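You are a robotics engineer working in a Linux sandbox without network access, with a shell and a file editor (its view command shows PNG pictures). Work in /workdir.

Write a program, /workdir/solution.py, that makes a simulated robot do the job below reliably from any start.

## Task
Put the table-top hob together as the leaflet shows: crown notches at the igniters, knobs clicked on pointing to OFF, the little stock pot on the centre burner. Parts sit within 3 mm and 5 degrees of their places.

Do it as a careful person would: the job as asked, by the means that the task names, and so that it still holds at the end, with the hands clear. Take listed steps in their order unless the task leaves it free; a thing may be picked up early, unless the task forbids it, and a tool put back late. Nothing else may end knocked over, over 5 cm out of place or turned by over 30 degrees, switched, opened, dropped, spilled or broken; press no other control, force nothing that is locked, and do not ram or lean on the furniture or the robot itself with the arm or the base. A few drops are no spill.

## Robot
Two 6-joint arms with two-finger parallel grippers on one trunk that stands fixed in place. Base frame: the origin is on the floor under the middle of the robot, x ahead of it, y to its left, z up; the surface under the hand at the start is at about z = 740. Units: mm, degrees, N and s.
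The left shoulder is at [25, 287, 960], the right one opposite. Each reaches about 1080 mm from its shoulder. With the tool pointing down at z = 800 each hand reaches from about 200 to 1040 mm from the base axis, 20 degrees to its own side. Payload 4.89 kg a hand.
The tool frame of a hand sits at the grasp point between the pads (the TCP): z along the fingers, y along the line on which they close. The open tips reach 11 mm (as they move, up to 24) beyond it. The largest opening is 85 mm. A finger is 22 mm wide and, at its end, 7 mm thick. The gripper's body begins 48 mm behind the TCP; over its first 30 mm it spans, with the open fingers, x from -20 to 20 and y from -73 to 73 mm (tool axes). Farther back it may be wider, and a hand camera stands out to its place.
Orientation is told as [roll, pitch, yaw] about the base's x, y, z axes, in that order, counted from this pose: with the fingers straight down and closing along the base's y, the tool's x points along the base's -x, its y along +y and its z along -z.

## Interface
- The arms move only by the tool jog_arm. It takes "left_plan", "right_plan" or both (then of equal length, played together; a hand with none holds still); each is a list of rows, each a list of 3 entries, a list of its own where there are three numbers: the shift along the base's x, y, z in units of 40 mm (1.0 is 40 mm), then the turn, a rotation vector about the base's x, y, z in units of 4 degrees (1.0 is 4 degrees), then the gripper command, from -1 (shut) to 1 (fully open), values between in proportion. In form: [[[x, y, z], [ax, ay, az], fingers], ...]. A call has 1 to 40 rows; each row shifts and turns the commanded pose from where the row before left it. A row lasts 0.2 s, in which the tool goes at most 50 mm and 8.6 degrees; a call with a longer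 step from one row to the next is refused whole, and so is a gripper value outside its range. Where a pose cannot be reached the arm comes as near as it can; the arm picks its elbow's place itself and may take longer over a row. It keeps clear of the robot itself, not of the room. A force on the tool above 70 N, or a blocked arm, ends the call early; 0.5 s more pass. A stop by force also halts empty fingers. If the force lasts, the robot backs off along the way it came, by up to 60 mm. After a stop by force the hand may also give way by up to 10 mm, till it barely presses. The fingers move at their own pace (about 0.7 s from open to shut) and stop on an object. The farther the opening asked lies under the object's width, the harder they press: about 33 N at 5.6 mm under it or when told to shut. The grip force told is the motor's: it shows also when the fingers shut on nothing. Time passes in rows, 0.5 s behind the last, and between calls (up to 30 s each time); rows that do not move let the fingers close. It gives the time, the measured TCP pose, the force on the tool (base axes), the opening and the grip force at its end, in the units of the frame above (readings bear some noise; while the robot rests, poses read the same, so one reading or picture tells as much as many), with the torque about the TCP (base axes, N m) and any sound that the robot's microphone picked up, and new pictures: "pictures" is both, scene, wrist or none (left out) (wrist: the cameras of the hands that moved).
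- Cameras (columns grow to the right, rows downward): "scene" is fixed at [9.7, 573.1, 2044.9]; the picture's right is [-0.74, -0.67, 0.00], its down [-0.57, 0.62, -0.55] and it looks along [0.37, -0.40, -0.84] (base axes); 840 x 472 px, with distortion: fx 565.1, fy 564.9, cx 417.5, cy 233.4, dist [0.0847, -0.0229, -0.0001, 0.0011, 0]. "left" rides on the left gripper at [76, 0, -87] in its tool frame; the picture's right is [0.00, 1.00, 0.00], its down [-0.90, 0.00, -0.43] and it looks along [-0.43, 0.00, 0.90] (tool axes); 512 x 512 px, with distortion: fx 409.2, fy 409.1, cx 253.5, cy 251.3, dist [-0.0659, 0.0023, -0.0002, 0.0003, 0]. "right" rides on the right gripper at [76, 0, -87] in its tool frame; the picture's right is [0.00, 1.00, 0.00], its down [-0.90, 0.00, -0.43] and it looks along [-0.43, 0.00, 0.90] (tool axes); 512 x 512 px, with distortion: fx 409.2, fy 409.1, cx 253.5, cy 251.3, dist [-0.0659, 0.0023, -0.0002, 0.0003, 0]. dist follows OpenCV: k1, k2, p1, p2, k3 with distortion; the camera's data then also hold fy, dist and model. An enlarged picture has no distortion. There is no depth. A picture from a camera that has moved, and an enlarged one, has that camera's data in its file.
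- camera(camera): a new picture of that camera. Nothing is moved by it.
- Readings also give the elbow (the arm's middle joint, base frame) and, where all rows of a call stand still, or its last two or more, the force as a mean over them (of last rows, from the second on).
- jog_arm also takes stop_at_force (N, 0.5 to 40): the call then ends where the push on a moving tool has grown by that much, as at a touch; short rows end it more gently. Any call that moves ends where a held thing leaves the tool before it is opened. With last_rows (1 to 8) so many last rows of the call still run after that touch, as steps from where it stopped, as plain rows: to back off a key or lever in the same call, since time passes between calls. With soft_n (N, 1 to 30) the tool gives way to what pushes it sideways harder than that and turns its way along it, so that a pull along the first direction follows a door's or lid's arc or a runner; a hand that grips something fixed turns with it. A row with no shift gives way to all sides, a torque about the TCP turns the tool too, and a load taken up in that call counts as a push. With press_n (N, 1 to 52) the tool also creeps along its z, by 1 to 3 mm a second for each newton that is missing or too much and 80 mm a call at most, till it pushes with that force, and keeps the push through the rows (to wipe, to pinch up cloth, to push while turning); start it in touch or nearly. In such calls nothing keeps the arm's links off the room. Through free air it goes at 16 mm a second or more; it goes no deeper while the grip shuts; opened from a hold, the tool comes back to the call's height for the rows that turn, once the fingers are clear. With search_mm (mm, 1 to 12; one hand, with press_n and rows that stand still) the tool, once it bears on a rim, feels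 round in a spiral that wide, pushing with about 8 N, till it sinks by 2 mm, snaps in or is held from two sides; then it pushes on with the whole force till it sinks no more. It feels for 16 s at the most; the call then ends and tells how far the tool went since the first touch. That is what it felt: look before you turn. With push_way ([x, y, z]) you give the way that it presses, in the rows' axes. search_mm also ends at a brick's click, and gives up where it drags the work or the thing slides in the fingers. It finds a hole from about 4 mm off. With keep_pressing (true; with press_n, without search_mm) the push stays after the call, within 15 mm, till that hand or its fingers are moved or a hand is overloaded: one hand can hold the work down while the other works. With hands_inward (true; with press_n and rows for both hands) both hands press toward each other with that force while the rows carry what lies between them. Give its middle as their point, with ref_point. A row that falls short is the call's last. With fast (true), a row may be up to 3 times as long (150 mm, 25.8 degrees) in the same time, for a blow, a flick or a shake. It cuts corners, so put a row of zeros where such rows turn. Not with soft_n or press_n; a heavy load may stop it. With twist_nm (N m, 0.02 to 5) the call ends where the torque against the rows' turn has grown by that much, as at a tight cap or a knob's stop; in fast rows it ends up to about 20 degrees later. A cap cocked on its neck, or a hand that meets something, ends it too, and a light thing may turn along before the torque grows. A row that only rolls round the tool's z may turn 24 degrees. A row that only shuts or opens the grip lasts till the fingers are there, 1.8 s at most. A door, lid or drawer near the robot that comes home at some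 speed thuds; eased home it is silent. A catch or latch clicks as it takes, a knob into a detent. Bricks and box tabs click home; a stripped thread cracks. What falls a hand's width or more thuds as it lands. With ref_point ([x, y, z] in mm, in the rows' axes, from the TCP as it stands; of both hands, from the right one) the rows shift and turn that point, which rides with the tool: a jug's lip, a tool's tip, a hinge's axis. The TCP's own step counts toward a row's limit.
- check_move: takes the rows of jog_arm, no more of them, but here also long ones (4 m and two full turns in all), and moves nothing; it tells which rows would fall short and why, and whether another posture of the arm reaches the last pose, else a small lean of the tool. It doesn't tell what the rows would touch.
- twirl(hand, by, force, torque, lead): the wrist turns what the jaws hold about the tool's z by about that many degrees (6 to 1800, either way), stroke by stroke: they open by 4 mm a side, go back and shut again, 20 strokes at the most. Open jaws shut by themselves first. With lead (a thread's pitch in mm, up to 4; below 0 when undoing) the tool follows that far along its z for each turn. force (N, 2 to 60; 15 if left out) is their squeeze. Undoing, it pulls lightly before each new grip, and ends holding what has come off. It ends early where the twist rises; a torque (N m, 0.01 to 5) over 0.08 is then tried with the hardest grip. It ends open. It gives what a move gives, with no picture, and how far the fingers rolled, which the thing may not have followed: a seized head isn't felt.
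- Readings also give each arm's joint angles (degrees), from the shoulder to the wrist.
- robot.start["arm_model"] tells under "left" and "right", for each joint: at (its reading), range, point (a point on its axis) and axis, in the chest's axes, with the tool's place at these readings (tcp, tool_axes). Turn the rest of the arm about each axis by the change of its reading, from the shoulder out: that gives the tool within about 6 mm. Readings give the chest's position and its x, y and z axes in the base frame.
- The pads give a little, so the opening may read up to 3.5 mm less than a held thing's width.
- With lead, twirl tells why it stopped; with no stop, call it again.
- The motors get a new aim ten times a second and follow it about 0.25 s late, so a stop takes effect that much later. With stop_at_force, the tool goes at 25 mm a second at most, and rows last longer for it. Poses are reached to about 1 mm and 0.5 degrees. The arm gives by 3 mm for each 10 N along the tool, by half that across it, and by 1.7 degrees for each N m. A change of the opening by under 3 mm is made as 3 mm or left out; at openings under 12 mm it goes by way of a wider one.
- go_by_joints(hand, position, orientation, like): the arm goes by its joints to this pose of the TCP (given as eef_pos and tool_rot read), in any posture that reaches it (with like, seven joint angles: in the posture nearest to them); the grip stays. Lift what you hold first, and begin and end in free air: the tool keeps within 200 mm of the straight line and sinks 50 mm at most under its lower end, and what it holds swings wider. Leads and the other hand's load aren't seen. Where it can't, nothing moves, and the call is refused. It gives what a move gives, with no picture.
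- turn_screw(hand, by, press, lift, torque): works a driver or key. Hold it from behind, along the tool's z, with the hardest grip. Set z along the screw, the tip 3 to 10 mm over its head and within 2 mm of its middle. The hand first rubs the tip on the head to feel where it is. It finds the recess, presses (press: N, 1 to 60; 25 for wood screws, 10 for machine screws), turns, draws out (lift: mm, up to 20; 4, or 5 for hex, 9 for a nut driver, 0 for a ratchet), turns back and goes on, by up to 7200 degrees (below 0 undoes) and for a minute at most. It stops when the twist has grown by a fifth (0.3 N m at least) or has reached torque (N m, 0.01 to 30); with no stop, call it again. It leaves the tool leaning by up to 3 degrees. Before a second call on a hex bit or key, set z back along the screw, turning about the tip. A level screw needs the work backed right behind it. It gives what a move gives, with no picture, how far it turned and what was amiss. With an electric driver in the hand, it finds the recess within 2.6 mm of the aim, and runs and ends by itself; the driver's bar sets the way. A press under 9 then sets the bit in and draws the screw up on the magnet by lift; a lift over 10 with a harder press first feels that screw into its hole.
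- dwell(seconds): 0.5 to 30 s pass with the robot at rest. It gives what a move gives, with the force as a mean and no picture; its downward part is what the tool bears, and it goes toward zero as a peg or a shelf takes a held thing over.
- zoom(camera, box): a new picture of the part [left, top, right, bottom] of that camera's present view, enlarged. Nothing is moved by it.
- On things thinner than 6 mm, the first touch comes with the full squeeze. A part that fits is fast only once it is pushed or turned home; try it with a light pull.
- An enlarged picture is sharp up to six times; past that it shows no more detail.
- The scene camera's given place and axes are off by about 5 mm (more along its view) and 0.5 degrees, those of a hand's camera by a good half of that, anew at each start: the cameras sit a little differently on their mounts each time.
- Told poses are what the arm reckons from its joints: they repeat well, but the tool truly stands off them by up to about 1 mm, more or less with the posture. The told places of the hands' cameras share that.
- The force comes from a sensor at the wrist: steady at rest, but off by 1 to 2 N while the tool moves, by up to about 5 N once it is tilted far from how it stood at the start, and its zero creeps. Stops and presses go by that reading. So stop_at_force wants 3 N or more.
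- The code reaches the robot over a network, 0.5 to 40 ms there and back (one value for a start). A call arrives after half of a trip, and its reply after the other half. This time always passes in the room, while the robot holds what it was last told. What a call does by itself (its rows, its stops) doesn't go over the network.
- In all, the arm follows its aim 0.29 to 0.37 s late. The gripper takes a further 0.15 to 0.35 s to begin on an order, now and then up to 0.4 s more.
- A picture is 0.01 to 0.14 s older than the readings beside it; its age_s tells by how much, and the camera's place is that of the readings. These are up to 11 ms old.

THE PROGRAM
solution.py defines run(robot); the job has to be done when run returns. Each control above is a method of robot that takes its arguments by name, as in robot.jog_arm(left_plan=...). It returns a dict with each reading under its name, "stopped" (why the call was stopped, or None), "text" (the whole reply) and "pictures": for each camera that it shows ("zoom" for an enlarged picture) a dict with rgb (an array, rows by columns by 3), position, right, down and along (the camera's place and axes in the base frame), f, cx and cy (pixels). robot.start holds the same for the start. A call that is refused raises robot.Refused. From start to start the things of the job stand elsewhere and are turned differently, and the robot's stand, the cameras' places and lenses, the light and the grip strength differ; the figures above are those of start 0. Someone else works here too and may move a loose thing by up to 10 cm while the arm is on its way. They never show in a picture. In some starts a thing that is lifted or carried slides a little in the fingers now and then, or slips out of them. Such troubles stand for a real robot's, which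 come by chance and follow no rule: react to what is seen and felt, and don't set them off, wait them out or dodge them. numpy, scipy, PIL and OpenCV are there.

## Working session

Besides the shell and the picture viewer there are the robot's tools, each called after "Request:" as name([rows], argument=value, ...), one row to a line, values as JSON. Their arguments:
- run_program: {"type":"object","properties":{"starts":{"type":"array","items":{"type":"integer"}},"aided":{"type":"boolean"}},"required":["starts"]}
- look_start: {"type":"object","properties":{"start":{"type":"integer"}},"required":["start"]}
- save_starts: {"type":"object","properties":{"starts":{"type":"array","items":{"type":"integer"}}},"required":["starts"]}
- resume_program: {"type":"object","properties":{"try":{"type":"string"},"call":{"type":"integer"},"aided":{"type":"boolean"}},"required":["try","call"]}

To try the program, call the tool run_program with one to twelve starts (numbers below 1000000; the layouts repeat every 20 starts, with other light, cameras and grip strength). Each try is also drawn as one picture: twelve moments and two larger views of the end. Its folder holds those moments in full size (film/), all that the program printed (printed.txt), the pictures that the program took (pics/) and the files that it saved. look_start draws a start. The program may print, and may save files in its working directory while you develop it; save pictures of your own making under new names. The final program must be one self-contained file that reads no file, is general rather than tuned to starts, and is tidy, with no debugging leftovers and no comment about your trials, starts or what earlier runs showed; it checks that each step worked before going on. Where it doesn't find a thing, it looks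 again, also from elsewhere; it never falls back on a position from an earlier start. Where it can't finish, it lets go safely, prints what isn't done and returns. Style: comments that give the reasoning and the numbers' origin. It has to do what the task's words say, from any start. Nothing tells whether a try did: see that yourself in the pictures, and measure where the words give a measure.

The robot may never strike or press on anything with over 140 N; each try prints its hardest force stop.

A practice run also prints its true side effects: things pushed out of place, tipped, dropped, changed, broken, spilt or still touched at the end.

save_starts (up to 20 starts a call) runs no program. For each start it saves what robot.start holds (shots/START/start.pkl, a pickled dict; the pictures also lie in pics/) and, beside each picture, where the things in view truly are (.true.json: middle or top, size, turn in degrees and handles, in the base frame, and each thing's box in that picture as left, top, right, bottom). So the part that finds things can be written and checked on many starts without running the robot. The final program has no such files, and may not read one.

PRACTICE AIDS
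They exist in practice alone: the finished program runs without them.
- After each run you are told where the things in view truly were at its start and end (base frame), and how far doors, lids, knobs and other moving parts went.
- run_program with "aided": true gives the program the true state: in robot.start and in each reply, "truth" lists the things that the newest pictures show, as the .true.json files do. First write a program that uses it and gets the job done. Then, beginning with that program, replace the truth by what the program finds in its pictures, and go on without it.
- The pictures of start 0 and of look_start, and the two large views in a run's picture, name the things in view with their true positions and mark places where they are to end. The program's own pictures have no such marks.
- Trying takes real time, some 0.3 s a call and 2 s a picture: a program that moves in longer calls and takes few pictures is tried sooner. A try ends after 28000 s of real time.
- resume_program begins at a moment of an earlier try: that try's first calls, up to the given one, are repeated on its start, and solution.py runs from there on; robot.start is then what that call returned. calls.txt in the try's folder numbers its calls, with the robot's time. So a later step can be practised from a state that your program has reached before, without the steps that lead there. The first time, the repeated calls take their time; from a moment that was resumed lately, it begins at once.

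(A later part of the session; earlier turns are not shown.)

Request:
run_program(starts=[160,161,163,165,166,167,172,173,175,177])

```text
start 160: the program ran to its end; ended at 1678 s after 818 calls; force stops 0; side effects: none; picture: runs/039_start160/film.png
truly, at the start (base frame, mm): table-top hob middle [555.0, 20.0, 781.0], turned -90.0 degrees; small burner crown middle [668.0, -424.0, 758.0], turned 157.0 degrees; small burner cover middle [695.0, -313.0, 755.0], turned -90.0 degrees; medium burner crown middle [610.0, -313.0, 758.0], turned 140.0 degrees; medium burner cover middle [507.0, -533.0, 746.0], turned -50.0 degrees; big burner crown middle [479.0, 398.0, 758.0], turned 68.0 degrees; ring burner cover middle [615.0, 394.0, 755.0], turned -92.0 degrees; inner burner crown middle [710.0, 436.0, 758.0], turned -92.0 degrees; inner burner cover middle [865.0, 373.0, 746.0], turned -109.0 degrees; side grate middle [825.0, 217.0, 771.0], turned -90.0 degrees; ringed centre grate middle [825.0, -155.0, 771.0], turned -90.0 degrees; side grate middle [825.0, 42.0, 771.0], turned -90.0 degrees; knob bezel middle [523.0, -291.0, 753.0], turned -90.0 degrees; knob bezel middle [630.0, -535.0, 744.0], turned 173.0 degrees; knob bezel middle [398.0, -289.0, 750.0], turned -7.0 degrees; little stock pot middle [880.0, -408.0, 803.0], turned -93.0 degrees
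truly, at the end (base frame, mm): table-top hob middle [555.0, 20.0, 781.0], turned -90.0 degrees; small burner crown middle [588.0, 188.0, 816.0], turned -90.0 degrees; small burner cover middle [588.0, 188.0, 826.0], turned -60.0 degrees; medium burner crown middle [588.0, -147.0, 816.0], turned -90.0 degrees; medium burner cover middle [588.0, -147.0, 826.0], turned -35.0 degrees; ring burner cover middle [588.0, 21.0, 826.0], turned -93.0 degrees; side grate middle [587.0, 187.0, 825.0], turned -90.0 degrees; ringed centre grate middle [589.0, 21.0, 825.0], turned -90.0 degrees; side grate middle [589.0, -147.0, 825.0], turned -90.0 degrees; knob bezel middle [443.0, 20.0, 807.0], turned -74.0 degrees; knob bezel middle [443.0, 188.0, 807.0], turned -157.0 degrees; knob bezel middle [444.0, -147.0, 807.0], turned -6.0 degrees; little stock pot middle [588.0, 20.0, 911.0], turned -90.0 degrees; brass control knob middle [443.0, -147.0, 827.0], turned -90.0 degrees; brass control knob middle [443.0, 20.0, 827.0], turned -90.0 degrees; brass control knob middle [443.0, 187.0, 827.0], turned -90.0 degrees
big crown: injected: the held thing left the tool
medium crown: it sits askew
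medium crown: injected: the held thing left the tool
small crown: injected: the held thing left the tool
small crown: stopped in row 8 (right hand): the held thing left the tool; the commanded pose is now the measured one
small crown: stopped in row 21 (right hand): the held thing left the tool; the commanded pose is now the measured one
inner cover: the grip isn't of the right width
left grate: it sits off its place
The hob is put together.
t 1678 cpu 252

start 161: the program ran to its end; ended at 1671 s after 810 calls; force stops 0; side effects: none; picture: runs/039_start161/film.png
truly, at the start (base frame, mm): table-top hob middle [555.0, 70.0, 781.0], turned -90.0 degrees; small burner crown middle [612.0, -409.0, 758.0], turned -173.0 degrees; small burner cover middle [695.0, -263.0, 755.0], turned -90.0 degrees; medium burner crown middle [610.0, -263.0, 758.0], turned 140.0 degrees; medium burner cover middle [734.0, -488.0, 746.0], turned -15.0 degrees; big burner crown middle [445.0, 447.0, 758.0], turned -176.0 degrees; ring burner cover middle [613.0, 440.0, 755.0], turned -90.0 degrees; inner burner crown middle [707.0, 485.0, 758.0], turned -90.0 degrees; inner burner cover middle [785.0, 589.0, 746.0], turned -94.0 degrees; side grate middle [825.0, 267.0, 771.0], turned -90.0 degrees; ringed centre grate middle [825.0, -105.0, 771.0], turned -90.0 degrees; side grate middle [825.0, 92.0, 771.0], turned -90.0 degrees; knob bezel middle [523.0, -241.0, 753.0], turned -90.0 degrees; knob bezel middle [523.0, -310.0, 753.0], turned -90.0 degrees; knob bezel middle [411.0, -380.0, 753.0], turned 84.0 degrees; little stock pot middle [878.0, -361.0, 803.0], turned -98.0 degrees
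truly, at the end (base frame, mm): table-top hob middle [555.0, 70.0, 781.0], turned -90.0 degrees; small burner cover middle [588.0, 237.0, 826.0], turned -75.0 degrees; medium burner crown middle [588.0, -97.0, 816.0], turned -90.0 degrees; medium burner cover middle [589.0, -97.0, 826.0], turned 15.0 degrees; big burner crown middle [588.0, 70.0, 816.0], turned -90.0 degrees; ring burner cover middle [588.0, 70.0, 826.0], turned -85.0 degrees; inner burner crown middle [588.0, 70.0, 821.0], turned -90.0 degrees; side grate middle [589.0, 236.0, 825.0], turned -90.0 degrees; ringed centre grate middle [588.0, 70.0, 825.0], turned -90.0 degrees; side grate middle [588.0, -97.0, 825.0], turned -90.0 degrees; knob bezel middle [443.0, -97.0, 807.0], turned -148.0 degrees; knob bezel middle [443.0, 70.0, 807.0], turned -60.0 degrees; knob bezel middle [444.0, 237.0, 807.0], turned 99.0 degrees; little stock pot middle [589.0, 71.0, 911.0], turned -90.0 degrees; brass control knob middle [443.0, -97.0, 827.0], turned -91.0 degrees; brass control knob middle [443.0, 70.0, 827.0], turned -90.0 degrees
big crown: injected: the held thing left the tool
ring cover: injected: the held thing left the tool
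ring cover: injected: the held thing left the tool
ring cover: stopped in row 8 (right hand): the held thing left the tool; the commanded pose is now the measured one
middle bezel: injected: the held thing left the tool
right bezel: injected: the held thing left the tool
The hob is put together.
t 1671 cpu 274

start 163: the program ran to its end; ended at 1542 s after 728 calls; force stops 0; side effects: none; picture: runs/039_start163/film.png
truly, at the start (base frame, mm): table-top hob middle [655.0, 120.0, 781.0], turned -90.0 degrees; small burner crown middle [710.0, -307.0, 758.0], turned -20.0 degrees; small burner cover middle [795.0, -213.0, 755.0], turned -90.0 degrees; medium burner crown middle [710.0, -213.0, 758.0], turned 140.0 degrees; medium burner cover middle [786.0, -420.0, 746.0], turned 177.0 degrees; big burner crown middle [528.0, 492.0, 758.0], turned -104.0 degrees; ring burner cover middle [713.0, 490.0, 755.0], turned -90.0 degrees; inner burner crown middle [807.0, 535.0, 758.0], turned -90.0 degrees; inner burner cover middle [909.0, 528.0, 746.0], turned 133.0 degrees; side grate middle [925.0, 317.0, 771.0], turned -90.0 degrees; ringed centre grate middle [925.0, -55.0, 771.0], turned -90.0 degrees; side grate middle [925.0, 142.0, 771.0], turned -90.0 degrees; knob bezel middle [552.0, -342.0, 753.0], turned -84.0 degrees; knob bezel middle [807.0, -282.0, 753.0], turned -107.0 degrees; knob bezel middle [587.0, -438.0, 744.0], turned -94.0 degrees; little stock pot middle [958.0, -308.0, 803.0], turned -76.0 degrees
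truly, at the end (base frame, mm): table-top hob middle [655.0, 120.0, 781.0], turned -90.0 degrees; small burner crown middle [688.0, 287.0, 816.0], turned -90.0 degrees; small burner cover middle [688.0, 287.0, 826.0], turned -79.0 degrees; medium burner crown middle [688.0, -47.0, 816.0], turned -90.0 degrees; ring burner cover middle [688.0, 119.0, 826.0], turned -90.0 degrees; inner burner cover middle [688.0, 120.0, 831.0], turned 118.0 degrees; side grate middle [688.0, 287.0, 825.0], turned -90.0 degrees; ringed centre grate middle [687.0, 120.0, 825.0], turned -90.0 degrees; side grate middle [689.0, -46.0, 825.0], turned 90.0 degrees; knob bezel middle [544.0, -47.0, 807.0], turned -84.0 degrees; knob bezel middle [543.0, 288.0, 807.0], turned -106.0 degrees; knob bezel middle [543.0, 120.0, 807.0], turned -69.0 degrees; little stock pot middle [688.0, 120.0, 911.0], turned -90.0 degrees; brass control knob middle [543.0, 120.0, 827.0], turned -90.0 degrees; brass control knob middle [543.0, 287.0, 827.0], turned -90.0 degrees; brass control knob middle [543.0, -47.0, 827.0], turned -89.0 degrees
small crown: injected: the held thing left the tool
ring cover: injected: the held thing left the tool
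small cover: injected: the held thing left the tool
left bezel: injected: the held thing left the tool
left knob: the grip isn't of the right width
The hob is put together.
t 1542 cpu 254

start 165: the program ran to its end; ended at 1592 s after 767 calls; force stops 0; side effects: none; picture: runs/039_start165/film.png
truly, at the start (base frame, mm): table-top hob middle [555.0, 70.0, 781.0], turned -90.0 degrees; small burner crown middle [610.0, -357.0, 758.0], turned -20.0 degrees; small burner cover middle [657.0, -457.0, 746.0], turned -2.0 degrees; medium burner crown middle [610.0, -263.0, 758.0], turned 140.0 degrees; medium burner cover middle [559.0, -491.0, 746.0], turned 20.0 degrees; big burner crown middle [470.0, 464.0, 758.0], turned 166.0 degrees; ring burner cover middle [613.0, 440.0, 755.0], turned -90.0 degrees; inner burner crown middle [707.0, 485.0, 758.0], turned -90.0 degrees; inner burner cover middle [707.0, 400.0, 755.0], turned -90.0 degrees; side grate middle [825.0, 267.0, 771.0], turned -90.0 degrees; ringed centre grate middle [825.0, -105.0, 771.0], turned -90.0 degrees; side grate middle [825.0, 92.0, 771.0], turned -90.0 degrees; knob bezel middle [523.0, -241.0, 753.0], turned -90.0 degrees; knob bezel middle [523.0, -310.0, 753.0], turned -90.0 degrees; knob bezel middle [523.0, -379.0, 753.0], turned -90.0 degrees; little stock pot middle [842.0, -348.0, 803.0], turned -93.0 degrees
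truly, at the end (base frame, mm): table-top hob middle [555.0, 70.0, 781.0], turned -90.0 degrees; small burner crown middle [588.0, 238.0, 816.0], turned -90.0 degrees; small burner cover middle [588.0, 237.0, 826.0], turned 26.0 degrees; medium burner crown middle [587.0, -97.0, 816.0], turned -90.0 degrees; medium burner cover middle [587.0, -96.0, 826.0], turned 35.0 degrees; big burner crown middle [588.0, 70.0, 816.0], turned -90.0 degrees; ring burner cover middle [588.0, 70.0, 826.0], turned -105.0 degrees; inner burner crown middle [588.0, 71.0, 821.0], turned -105.0 degrees; inner burner cover middle [588.0, 70.0, 831.0], turned 175.0 degrees; side grate middle [587.0, 237.0, 825.0], turned -90.0 degrees; ringed centre grate middle [589.0, 69.0, 825.0], turned -90.0 degrees; side grate middle [588.0, -97.0, 825.0], turned -90.0 degrees; knob bezel middle [443.0, 70.0, 807.0], turned -74.0 degrees; knob bezel middle [443.0, 237.0, 807.0], turned -90.0 degrees; knob bezel middle [443.0, -96.0, 807.0], turned -75.0 degrees; little stock pot middle [588.0, 71.0, 911.0], turned -90.0 degrees
big crown: injected: the held thing left the tool
inner cover: injected: the held thing left the tool
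left grate: injected: the held thing left the tool
right grate: injected: the held thing left the tool
middle bezel: injected: the held thing left the tool
The hob is put together.
t 1592 cpu 273

start 166: the program ran to its end; ended at 1725 s after 805 calls; force stops 0; side effects: none; picture: runs/039_start166/film.png
truly, at the start (base frame, mm): table-top hob middle [705.0, 120.0, 781.0], turned -90.0 degrees; small burner crown middle [760.0, -307.0, 758.0], turned -20.0 degrees; small burner cover middle [845.0, -213.0, 755.0], turned -90.0 degrees; medium burner crown middle [760.0, -213.0, 758.0], turned 140.0 degrees; medium burner cover middle [845.0, -307.0, 755.0], turned -90.0 degrees; big burner crown middle [627.0, 490.0, 758.0], turned 70.0 degrees; ring burner cover middle [763.0, 490.0, 755.0], turned -90.0 degrees; inner burner crown middle [857.0, 535.0, 758.0], turned -90.0 degrees; inner burner cover middle [857.0, 450.0, 755.0], turned -90.0 degrees; side grate middle [975.0, 317.0, 771.0], turned -90.0 degrees; ringed centre grate middle [975.0, -55.0, 771.0], turned -90.0 degrees; side grate middle [975.0, 142.0, 771.0], turned -90.0 degrees; knob bezel middle [657.0, -424.0, 744.0], turned -33.0 degrees; knob bezel middle [672.0, -208.0, 753.0], turned -15.0 degrees; knob bezel middle [673.0, -329.0, 753.0], turned -90.0 degrees; little stock pot middle [1005.0, -293.0, 803.0], turned -90.0 degrees
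truly, at the end (base frame, mm): table-top hob middle [705.0, 120.0, 781.0], turned -90.0 degrees; small burner crown middle [737.0, 288.0, 816.0], turned -90.0 degrees; small burner cover middle [737.0, 288.0, 826.0], turned -63.0 degrees; medium burner crown middle [737.0, -47.0, 816.0], turned -90.0 degrees; medium burner cover middle [737.0, -46.0, 826.0], turned -75.0 degrees; big burner crown middle [739.0, 120.0, 816.0], turned -90.0 degrees; ring burner cover middle [739.0, 121.0, 826.0], turned -89.0 degrees; inner burner crown middle [739.0, 120.0, 821.0], turned -90.0 degrees; inner burner cover middle [738.0, 120.0, 831.0], turned -73.0 degrees; side grate middle [737.0, 286.0, 825.0], turned -90.0 degrees; ringed centre grate middle [738.0, 121.0, 825.0], turned -90.0 degrees; side grate middle [737.0, -47.0, 825.0], turned -90.0 degrees; knob bezel middle [594.0, 287.0, 807.0], turned -18.0 degrees; knob bezel middle [593.0, -47.0, 807.0], turned -15.0 degrees; knob bezel middle [594.0, 120.0, 807.0], turned -75.0 degrees; little stock pot middle [738.0, 120.0, 911.0], turned -90.0 degrees
small crown: injected: the held thing left the tool
small crown: the grip isn't of the right width
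inner cover: injected: the held thing left the tool
small cover: injected: the held thing left the tool
left grate: injected: the held thing left the tool
left grate: injected: the held thing left the tool
pot: stopped in row 7 (right hand): the held thing left the tool; the commanded pose is now the measured one
The hob is put together.
t 1725 cpu 340

start 167: the program ran to its end; ended at 1550 s after 745 calls; force stops 0; side effects: none; picture: runs/039_start167/film.png
truly, at the start (base frame, mm): table-top hob middle [605.0, -30.0, 781.0], turned -90.0 degrees; small burner crown middle [658.0, -480.0, 758.0], turned -44.0 degrees; small burner cover middle [745.0, -363.0, 755.0], turned -90.0 degrees; medium burner crown middle [660.0, -363.0, 758.0], turned 140.0 degrees; medium burner cover middle [751.0, -488.0, 755.0], turned -54.0 degrees; big burner crown middle [482.0, 360.0, 758.0], turned -165.0 degrees; ring burner cover middle [663.0, 340.0, 755.0], turned -90.0 degrees; inner burner crown middle [757.0, 385.0, 758.0], turned -90.0 degrees; inner burner cover middle [955.0, 333.0, 746.0], turned -135.0 degrees; side grate middle [875.0, 167.0, 771.0], turned -90.0 degrees; ringed centre grate middle [875.0, -205.0, 771.0], turned -90.0 degrees; side grate middle [875.0, -8.0, 771.0], turned -90.0 degrees; knob bezel middle [573.0, -341.0, 753.0], turned -90.0 degrees; knob bezel middle [599.0, -582.0, 744.0], turned -10.0 degrees; knob bezel middle [511.0, -583.0, 744.0], turned -10.0 degrees; little stock pot middle [925.0, -453.0, 803.0], turned -90.0 degrees
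truly, at the end (base frame, mm): table-top hob middle [605.0, -30.0, 781.0], turned -90.0 degrees; small burner crown middle [639.0, 138.0, 816.0], turned -90.0 degrees; small burner cover middle [639.0, 137.0, 826.0], turned -66.0 degrees; medium burner crown middle [638.0, -197.0, 816.0], turned -90.0 degrees; medium burner cover middle [638.0, -197.0, 826.0], turned -52.0 degrees; big burner crown middle [638.0, -31.0, 816.0], turned -90.0 degrees; ring burner cover middle [639.0, -31.0, 826.0], turned -120.0 degrees; inner burner crown middle [639.0, -30.0, 821.0], turned -90.0 degrees; side grate middle [639.0, 137.0, 825.0], turned -90.0 degrees; ringed centre grate middle [638.0, -29.0, 825.0], turned -90.0 degrees; side grate middle [638.0, -197.0, 825.0], turned 90.0 degrees; knob bezel middle [493.0, -30.0, 807.0], turned -2.0 degrees; knob bezel middle [493.0, 137.0, 807.0], turned 6.0 degrees; little stock pot middle [639.0, -30.0, 911.0], turned -90.0 degrees; brass control knob middle [493.0, -30.0, 827.0], turned -90.0 degrees; brass control knob middle [493.0, 137.0, 827.0], turned -90.0 degrees
medium cover: the grip isn't of the right width
middle grate: injected: the held thing left the tool
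right grate: it doesn't sink into its seat
left bezel: injected: the held thing left the tool
middle bezel: stopped in row 6 (right hand): the held thing left the tool; the commanded pose is now the measured one
The hob is put together.
t 1550 cpu 261

start 172: the program ran to its end; ended at 2010 s after 936 calls; force stops 0; side effects: none; picture: runs/039_start172/film.png
truly, at the start (base frame, mm): table-top hob middle [655.0, 170.0, 781.0], turned -90.0 degrees; small burner crown middle [710.0, -257.0, 758.0], turned -20.0 degrees; small burner cover middle [644.0, -366.0, 746.0], turned -125.0 degrees; medium burner crown middle [710.0, -163.0, 758.0], turned 140.0 degrees; medium burner cover middle [795.0, -257.0, 755.0], turned -90.0 degrees; big burner crown middle [577.0, 540.0, 758.0], turned 70.0 degrees; ring burner cover middle [713.0, 540.0, 755.0], turned -90.0 degrees; inner burner crown middle [807.0, 585.0, 758.0], turned -90.0 degrees; inner burner cover middle [807.0, 500.0, 755.0], turned -90.0 degrees; side grate middle [960.0, 528.0, 767.0], turned 12.0 degrees; ringed centre grate middle [925.0, -5.0, 771.0], turned -90.0 degrees; side grate middle [925.0, 192.0, 771.0], turned -90.0 degrees; knob bezel middle [530.0, -395.0, 744.0], turned 52.0 degrees; knob bezel middle [633.0, -243.0, 753.0], turned -176.0 degrees; knob bezel middle [784.0, -325.0, 749.0], turned 7.0 degrees; little stock pot middle [967.0, -257.0, 803.0], turned -97.0 degrees
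truly, at the end (base frame, mm): table-top hob middle [655.0, 170.0, 781.0], turned -90.0 degrees; small burner crown middle [688.0, 337.0, 816.0], turned -90.0 degrees; small burner cover middle [688.0, 337.0, 826.0], turned -117.0 degrees; medium burner crown middle [688.0, 3.0, 816.0], turned -90.0 degrees; medium burner cover middle [688.0, 3.0, 826.0], turned -90.0 degrees; big burner crown middle [688.0, 170.0, 816.0], turned -90.0 degrees; ring burner cover middle [688.0, 170.0, 826.0], turned -39.0 degrees; inner burner cover middle [688.0, 171.0, 831.0], turned -93.0 degrees; side grate middle [688.0, 337.0, 825.0], turned 90.0 degrees; ringed centre grate middle [688.0, 170.0, 825.0], turned -90.0 degrees; side grate middle [688.0, 4.0, 825.0], turned 90.0 degrees; knob bezel middle [543.0, 337.0, 807.0], turned -146.0 degrees; little stock pot middle [689.0, 171.0, 911.0], turned -89.0 degrees; brass control knob middle [543.0, 337.0, 827.0], turned -90.0 degrees
inner crown: injected: the held thing left the tool
inner crown: injected: the held thing left the tool
ring cover: injected: the held thing left the tool
inner cover: it isn't where it was
inner cover: injected: the held thing left the tool
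small cover: injected: the held thing left the tool
left grate: injected: the held thing left the tool
middle bezel: injected: the held thing left the tool
middle knob: it has slipped
middle knob: injected: the held thing left the tool
The hob is put together.
t 2010 cpu 400

start 173: the program ran to its end; ended at 1877 s after 858 calls; force stops 0; side effects: none; picture: runs/039_start173/film.png
truly, at the start (base frame, mm): table-top hob middle [505.0, -30.0, 781.0], turned -90.0 degrees; small burner crown middle [627.0, -582.0, 749.0], turned -14.0 degrees; small burner cover middle [484.0, -580.0, 746.0], turned -45.0 degrees; medium burner crown middle [560.0, -363.0, 758.0], turned 140.0 degrees; medium burner cover middle [645.0, -457.0, 755.0], turned -90.0 degrees; big burner crown middle [412.0, 370.0, 758.0], turned -119.0 degrees; ring burner cover middle [563.0, 340.0, 755.0], turned -90.0 degrees; inner burner crown middle [657.0, 385.0, 758.0], turned -90.0 degrees; inner burner cover middle [777.0, 335.0, 746.0], turned 172.0 degrees; side grate middle [775.0, 167.0, 771.0], turned -90.0 degrees; ringed centre grate middle [775.0, -205.0, 771.0], turned -90.0 degrees; side grate middle [775.0, -8.0, 771.0], turned -90.0 degrees; knob bezel middle [473.0, -341.0, 753.0], turned -90.0 degrees; knob bezel middle [473.0, -410.0, 753.0], turned -90.0 degrees; knob bezel middle [396.0, -580.0, 744.0], turned -54.0 degrees; little stock pot middle [791.0, -466.0, 803.0], turned -88.0 degrees
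truly, at the end (base frame, mm): table-top hob middle [505.0, -30.0, 781.0], turned -90.0 degrees; small burner crown middle [538.0, 137.0, 816.0], turned -90.0 degrees; small burner cover middle [538.0, 137.0, 826.0], turned -48.0 degrees; medium burner crown middle [539.0, -197.0, 816.0], turned -91.0 degrees; medium burner cover middle [539.0, -197.0, 826.0], turned 45.0 degrees; ring burner cover middle [537.0, -30.0, 826.0], turned -91.0 degrees; inner burner cover middle [538.0, -30.0, 831.0], turned 142.0 degrees; side grate middle [537.0, 137.0, 825.0], turned -90.0 degrees; ringed centre grate middle [538.0, -30.0, 825.0], turned -90.0 degrees; side grate middle [537.0, -196.0, 825.0], turned -90.0 degrees; knob bezel middle [393.0, -197.0, 807.0], turned -76.0 degrees; knob bezel middle [393.0, -30.0, 807.0], turned -60.0 degrees; knob bezel middle [393.0, 137.0, 807.0], turned -29.0 degrees; little stock pot middle [538.0, -30.0, 911.0], turned -91.0 degrees; brass control knob middle [393.0, 137.0, 827.0], turned -90.0 degrees; brass control knob middle [393.0, -197.0, 827.0], turned -90.0 degrees
inner crown: injected: the held thing left the tool
medium crown: injected: the held thing left the tool
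medium crown: stopped in row 9 (right hand): the held thing left the tool; the commanded pose is now the measured one
medium crown: injected: the held thing left the tool
inner cover: injected: the held thing left the tool
medium cover: injected: the held thing left the tool
right grate: injected: the held thing left the tool
right bezel: stopped in row 6 (right hand): the held thing left the tool; the commanded pose is now the measured one
right knob: injected: the held thing left the tool
right knob: injected: the held thing left the tool
The hob is put together.
t 1877 cpu 377

start 175: the program ran to its end; ended at 2956 s after 981 calls; force stops 1, the hardest at 74 N; side effects: none; picture: runs/039_start175/film.png
truly, at the start (base frame, mm): table-top hob middle [655.0, 70.0, 781.0], turned -90.0 degrees; small burner crown middle [710.0, -357.0, 758.0], turned -20.0 degrees; small burner cover middle [587.0, -330.0, 755.0], turned -138.0 degrees; medium burner crown middle [710.0, -263.0, 758.0], turned 140.0 degrees; medium burner cover middle [795.0, -357.0, 755.0], turned -90.0 degrees; big burner crown middle [552.0, 450.0, 758.0], turned -144.0 degrees; ring burner cover middle [713.0, 440.0, 755.0], turned -90.0 degrees; inner burner crown middle [807.0, 485.0, 758.0], turned -90.0 degrees; inner burner cover middle [913.0, 435.0, 746.0], turned 6.0 degrees; side grate middle [925.0, 267.0, 771.0], turned -90.0 degrees; ringed centre grate middle [925.0, -105.0, 771.0], turned -90.0 degrees; side grate middle [925.0, 92.0, 771.0], turned -90.0 degrees; knob bezel middle [830.0, -479.0, 744.0], turned 156.0 degrees; knob bezel middle [536.0, -461.0, 744.0], turned 27.0 degrees; knob bezel middle [758.0, -487.0, 744.0], turned 90.0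 degrees; little stock pot middle [957.0, -347.0, 803.0], turned -88.0 degrees
truly, at the end (base frame, mm): table-top hob middle [655.0, 70.0, 781.0], turned -90.0 degrees; small burner crown middle [688.0, 237.0, 816.0], turned -90.0 degrees; small burner cover middle [687.0, 237.0, 826.0], turned -108.0 degrees; medium burner crown middle [688.0, -97.0, 816.0], turned -90.0 degrees; medium burner cover middle [688.0, -97.0, 826.0], turned -31.0 degrees; big burner crown middle [688.0, 71.0, 816.0], turned -90.0 degrees; ring burner cover middle [688.0, 70.0, 826.0], turned -90.0 degrees; inner burner crown middle [688.0, 70.0, 821.0], turned -104.0 degrees; inner burner cover middle [688.0, 70.0, 831.0], turned 71.0 degrees; side grate middle [689.0, 238.0, 825.0], turned -90.0 degrees; ringed centre grate middle [689.0, 69.0, 825.0], turned -90.0 degrees; side grate middle [687.0, -98.0, 825.0], turned -90.0 degrees; knob bezel middle [543.0, 237.0, 807.0], turned 171.0 degrees; knob bezel middle [544.0, -97.0, 807.0], turned 22.0 degrees; knob bezel middle [543.0, 70.0, 807.0], turned 105.0 degrees; little stock pot middle [880.0, -46.0, 837.0], turned -41.0 degrees
inner cover: injected: the held thing left the tool
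inner cover: injected: the held thing left the tool
medium cover: injected: the held thing left the tool
middle grate: injected: the held thing left the tool
right bezel: stopped in row 9 (right hand): the held thing left the tool; the commanded pose is now the measured one
right knob: injected: the held thing left the tool
right knob: injected: the held thing left the tool
pot: injected: the held thing left the tool
pot: there is no way to grip it
pot: there is no way to grip it
pot: there is no way to grip it
pot: there is no way to grip it
pot: there is no way to grip it
pot: there is no way to grip it
pot: there is no way to grip it
pot: there is no way to grip it
pot: there is no way to grip it
Not done: pot
t 2956 cpu 1370

start 177: the program ran to its end; ended at 2204 s after 917 calls; force stops 0; side effects: none; picture: runs/039_start177/film.png
truly, at the start (base frame, mm): table-top hob middle [555.0, 70.0, 781.0], turned -90.0 degrees; small burner crown middle [610.0, -357.0, 758.0], turned -20.0 degrees; small burner cover middle [701.0, -255.0, 755.0], turned -4.0 degrees; medium burner crown middle [610.0, -263.0, 758.0], turned 140.0 degrees; medium burner cover middle [695.0, -357.0, 755.0], turned -90.0 degrees; big burner crown middle [461.0, 450.0, 758.0], turned -120.0 degrees; ring burner cover middle [613.0, 440.0, 755.0], turned -90.0 degrees; inner burner crown middle [707.0, 485.0, 758.0], turned -90.0 degrees; inner burner cover middle [801.0, 443.0, 746.0], turned 121.0 degrees; side grate middle [825.0, 267.0, 771.0], turned -90.0 degrees; ringed centre grate middle [825.0, -105.0, 771.0], turned -90.0 degrees; side grate middle [825.0, 92.0, 771.0], turned -90.0 degrees; knob bezel middle [520.0, -233.0, 753.0], turned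 -2.0 degrees; knob bezel middle [523.0, -310.0, 753.0], turned -90.0 degrees; knob bezel middle [694.0, -471.0, 744.0], turned 17.0 degrees; little stock pot middle [871.0, -365.0, 803.0], turned -70.0 degrees
truly, at the end (base frame, mm): table-top hob middle [555.0, 70.0, 781.0], turned -90.0 degrees; small burner crown middle [588.0, 238.0, 816.0], turned -90.0 degrees; small burner cover middle [588.0, 238.0, 826.0], turned 11.0 degrees; medium burner crown middle [588.0, -96.0, 816.0], turned -90.0 degrees; medium burner cover middle [589.0, -96.0, 826.0], turned -75.0 degrees; big burner crown middle [588.0, 70.0, 816.0], turned -90.0 degrees; ring burner cover middle [588.0, 71.0, 826.0], turned -90.0 degrees; inner burner crown middle [588.0, 70.0, 821.0], turned -104.0 degrees; inner burner cover middle [588.0, 69.0, 831.0], turned 121.0 degrees; side grate middle [588.0, 237.0, 825.0], turned -90.0 degrees; ringed centre grate middle [589.0, 72.0, 825.0], turned -90.0 degrees; side grate middle [588.0, -96.0, 825.0], turned -90.0 degrees; knob bezel middle [443.0, -97.0, 807.0], turned -47.0 degrees; knob bezel middle [443.0, 70.0, 807.0], turned -90.0 degrees; knob bezel middle [443.0, 237.0, 807.0], turned 17.0 degrees; little stock pot middle [588.0, 71.0, 911.0], turned 90.0 degrees
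small cover: injected: the held thing left the tool
middle grate: injected: the held thing left the tool
middle grate: injected: the held thing left the tool
middle grate: injected: the held thing left the tool
left bezel: injected: the held thing left the tool
middle knob: injected: the held thing left the tool
pot: injected: the held thing left the tool
pot: stopped in row 6 (right hand): the held thing left the tool; the commanded pose is now the measured one
The hob is put together.
t 2204 cpu 675
```

```bash
cd /workdir && cat src/*.py > solution.py; grep -n "INJECTED pot" -B8 -A30 runs/039_start175/log.txt | grep -v "cand\|SURVEY" | cut -c1-230 | head -44; grep "70 N\|force on the tool" runs/039_start175/log.txt | grep -v "as much as" | cut -c1-300
```

```text
838-[873 2020s]   jog right 7 {'stop_at_force': 6} [ 210.4  -369.86   54.42] y51.7 t7.3 F [-0.2, -0.7, 0.7] w 17.9 g 0.1 []
839-[874 2022s]   jog right 2 {} [ 210.7  -369.76   54.73] y51.8 t6.8 F [0.9, -0.1, 0.9] w 6.7 g 37.2 []
840-[876 2024s]   fit <genexpr> [876] [ 266.73 -417.42  -31.49] y3.2 t1.3 d [-3.08 -0.61  1.44] [-0.7  1.2  1.7] s0.53
841-[876 2024s]   fit <genexpr> [876] [ 266.89 -418.06  -32.6 ] y1.5 t0.6 d [-0.38  1.82  0.32] [ 0. -0. -0.] s0.74
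842-[876 2024s]   held [  -3.05  -59.15 -125.1 ] y-52.5 t6.5 moved [-2.84  1.42  0.48] [ 0.   0.2 -2.4]
843-[878 2034s]   fit <genexpr> [878] [ 0.92 -1.2  73.57] y1.2 t0.3 d [-0.08 -0.04  0.26] [-0.   0.1  1.6] s0.89
844-[878 2034s]   fit <genexpr> [878] [ 0.88 -1.16 73.67] y0.4 t0.3 d [-0.03 -0.08 -0.63] [-0.   0.1  0.8] s0.90
845-[878 2034s]   held [  -3.13  -59.13 -124.84] y-52.4 t6.6 moved [-0.08  0.01  0.26] [0.1 0.1 0. ]
846:[880 2036s] INJECTED pot [-0.31 -0.12 64.8 ] y0.2 t0.2
847-[881 2039s]   jog right 2 {} [-56.68  47.02 181.3 ] y52.6 t6.9 F [-0.6, 0.5, 0.7] w 6.1 g 36.1 []
848-[882 2041s]   jog right 9 {'stop_at_force': 30} [-56.35  46.2  207.4 ] y52.5 t6.1 F [-0.7, -0.6, -5.6] w 4.8 g 34.7 []
849-[883 2046s]   jog right 28 {} [  64.54 -133.98  225.9 ] y52.8 t7.1 F [-2.3, 3.8, 7.8] w 6.1 g 36.0 ['stops so far: 1, the hardest at 74 N', 'stopped in row 15 (right hand): the force on the tool passed its limit at 74 N (the r
850-[884 2047s]   jog right 40 {'stop_at_force': 4} [  64.84 -134.18  228.5 ] y52.8 t7.2 F [-1.2, 3.0, 0.8] w 4.0 g 34.1 ['stops so far: 1, the hardest at 74 N', "stopped in row 2 (right hand): the force on the tool changed by as 
851-[885 2049s]   jog right 2 {} [  64.84 -133.98  228.5 ] y52.8 t7.1 F [-0.4, 0.4, 0.8] w 9.9 g 0.0 ['stops so far: 1, the hardest at 74 N']
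852-[886 2051s]   jog right 8 {} [  59.32 -134.83  270.98] y52.8 t7.1 F [-0.4, 0.0, 0.3] w 9.9 g 0.0 ['stops so far: 1, the hardest at 74 N']
853-[887 2054s]   jog right 12 {} [-125.54   84.7   282.93] y25.1 t4.7 F [0.1, 0.4, 0.7] w 85.1 g 0.0 ['stops so far: 1, the hardest at 74 N']
854-[888 2059s]   jog right 19 {'stop_at_force': 10} [-125.02   84.57  204.13] y25.2 t4.7 F [-0.3, -0.4, 0.8] w 85.1 g 0.0 ['stops so far: 1, the hardest at 74 N']
855-[890 2061s]   jog right 7 {} [-181.53  -23.72  176.78] y10.2 t19.6 F [0.3, 0.1, 1.8] w 85.1 g 0.1 ['stops so far: 1, the hardest at 74 N']
856-[892 2064s]   jog right 14 {} [-97.98  67.92 204.3 ] y-55.2 t4.7 F [-0.4, 0.0, 0.3] w 85.1 g 0.0 ['stops so far: 1, the hardest at 74 N']
857-[894 2069s]   jog right 18 {} [ -57.59 -139.86  275.94] y0.4 t15.5 F [-0.3, 0.6, -0.6] w 85.1 g 0.1 ['stops so far: 1, the hardest at 74 N']
858-[895 2073s]   jog right 15 {'stop_at_force': 10} [ -57.43 -139.92  221.74] y-0.2 t15.5 F [0.0, 1.0, 0.5] w 85.1 g 0.0 ['stops so far: 1, the hardest at 74 N']
859-[897 2079s]   jog right 28 {} [-16.62 -29.49 281.85] y140.1 t5.4 F [-0.6, -0.1, 0.4] w 85.1 g 0.1 ['stops so far: 1, the hardest at 74 N']
860-[898 2083s]   jog right 17 {'stop_at_force': 10} [-14.83 -30.13 215.56] y140.0 t5.4 F [-0.4, 1.1, 0.7] w 85.1 g 0.1 ['stops so far: 1, the hardest at 74 N']
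861-[899 2083s]   fit follow_hob [889, 891, 893, 896, 899] [ 0.14 -0.    0.  ] y0.0 t0.0 d [ 0.14 -0.    0.  ] [-0. -0.  0.] s0.74
862-[899 2083s] FOLLOW right [-0.  0.  0.] y0.0 t0.0
863-[899 2083s] PRINT pot: injected: the held thing left the tool
865-[900 2094s]   jog right 24 {} [   2.05 -220.19  456.85] y20.3 t4.7 F [-0.5, 0.2, 0.7] w 85.1 g 0.1 ['stops so far: 1, the hardest at 74 N']
869-[905 2105s]   jog right 13 {} [  92.77 -349.2   430.2 ] y79.9 t14.4 F [0.0, 0.1, 1.0] w 85.1 g 0.1 ['stops so far: 1, the hardest at 74 N']
870-[906 2105s]   refine pot [902, 906] [ 163.69 -116.65  -22.8 ] y-19.4 t29.8 -> [ 159.87 -115.45  -21.73] y-126.1 t30.0 s0.73 e318
871-[906 2105s]   refine pot [902, 906] [ 161.68 -114.66  -22.81] y-19.4 t29.8 -> [ 159.87 -115.45  -21.74] y-126.1 t30.0 s0.73 e319
872-[907 2105s]   refine pot [903, 907] [ 28.41 -31.95  15.88] y10.6 t29.8 -> [ 41.   -38.39  25.77] y-163.6 t31.4 s0.26 e4
873-[907 2105s]   refine pot [903, 907] [ 39.44 -22.48  -8.67] y10.6 t29.8 -> [ 38.72 -11.44  -9.47] y39.7 t39.3 s0.28 e16
874-[908 2105s]   refine pot [904, 908] [  33.52 -111.95   30.83] y-4.4 t29.9 -> [  29.96 -110.09   28.67] y172.4 t29.2 s0.25 e1
875-[908 2105s]   refine pot [904, 908] [  34.96 -109.94   25.36] y-4.4 t29.9 -> [  42.66 -112.04   23.33] y-6.5 t30.3 s0.28 e11
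876-[908 2105s]   FOUND pot [ 159.87 -115.45  -21.74] y-126.1 t30.0 s0.73
[779 1737s] RESULT middle knob [-0.02 -0.05  0.05] y0.1 t0.2 s0.70 None
[883 2046s]   jog right 28 {} [  64.54 -133.98  225.9 ] y52.8 t7.1 F [-2.3, 3.8, 7.8] w 6.1 g 36.0 ['stops so far: 1, the hardest at 74 N', 'stopped in row 15 (right hand): the force on the tool passed its limit at 74 N (the readings are from after the stop); the commanded pose is now the measured o
```

View /workdir/runs/039_start175/film.png

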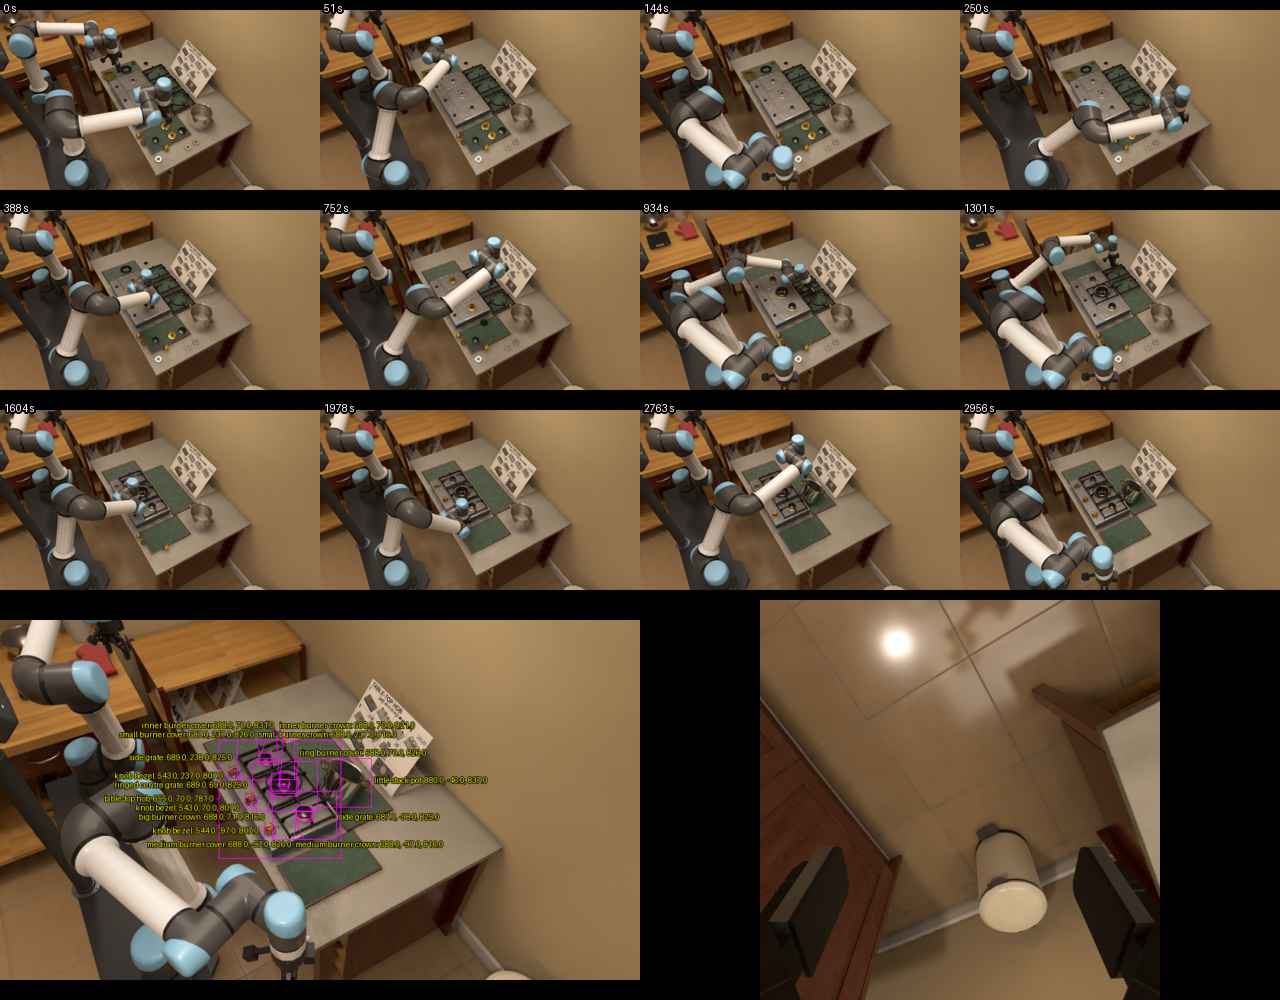

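```bash
cd /workdir; ls; ls src dev bak; wc -l src/*.py solution.py; cat src/*.py | cmp - solution.py && echo same
```

```text
all_truth.txt
bak
dev
pics
runs
shots
solution.py
src
start0
bak:
src022
src027
src028
src030
src031
src032
src038

dev:
before.sh
d1.py
d2.py
drops.py
dv.py
e1.py
e2.py
e3.py
e4.py
e5.py
ed1.py
exlib.py
exp145.py
hooks.py
k1.py
k2.py
lay.py
lf.py
lg.sh
m1.py
m2.py
m3.py
m4.py
m5.py
m6.py
mk.sh
mkr.sh
mont.py
mount0_left.npy
mount0_right.npy
one.py
p1.py
p2.py
reloc.py
resume.py
s014_570.pkl
slides.py
st.py
sum.sh
t1.py
v1.py
v2.py
v3.py
v4.py
v5.py
v6.py
x_grate.py

src:
a_geom.py
b_parts.py
c_vision.py
d_arm.py
e_find.py
f_bench.py
g_work.py
   205 src/a_geom.py
   321 src/b_parts.py
   186 src/c_vision.py
   189 src/d_arm.py
   125 src/e_find.py
   386 src/f_bench.py
   419 src/g_work.py
  1831 solution.py
  3662 total
same
```

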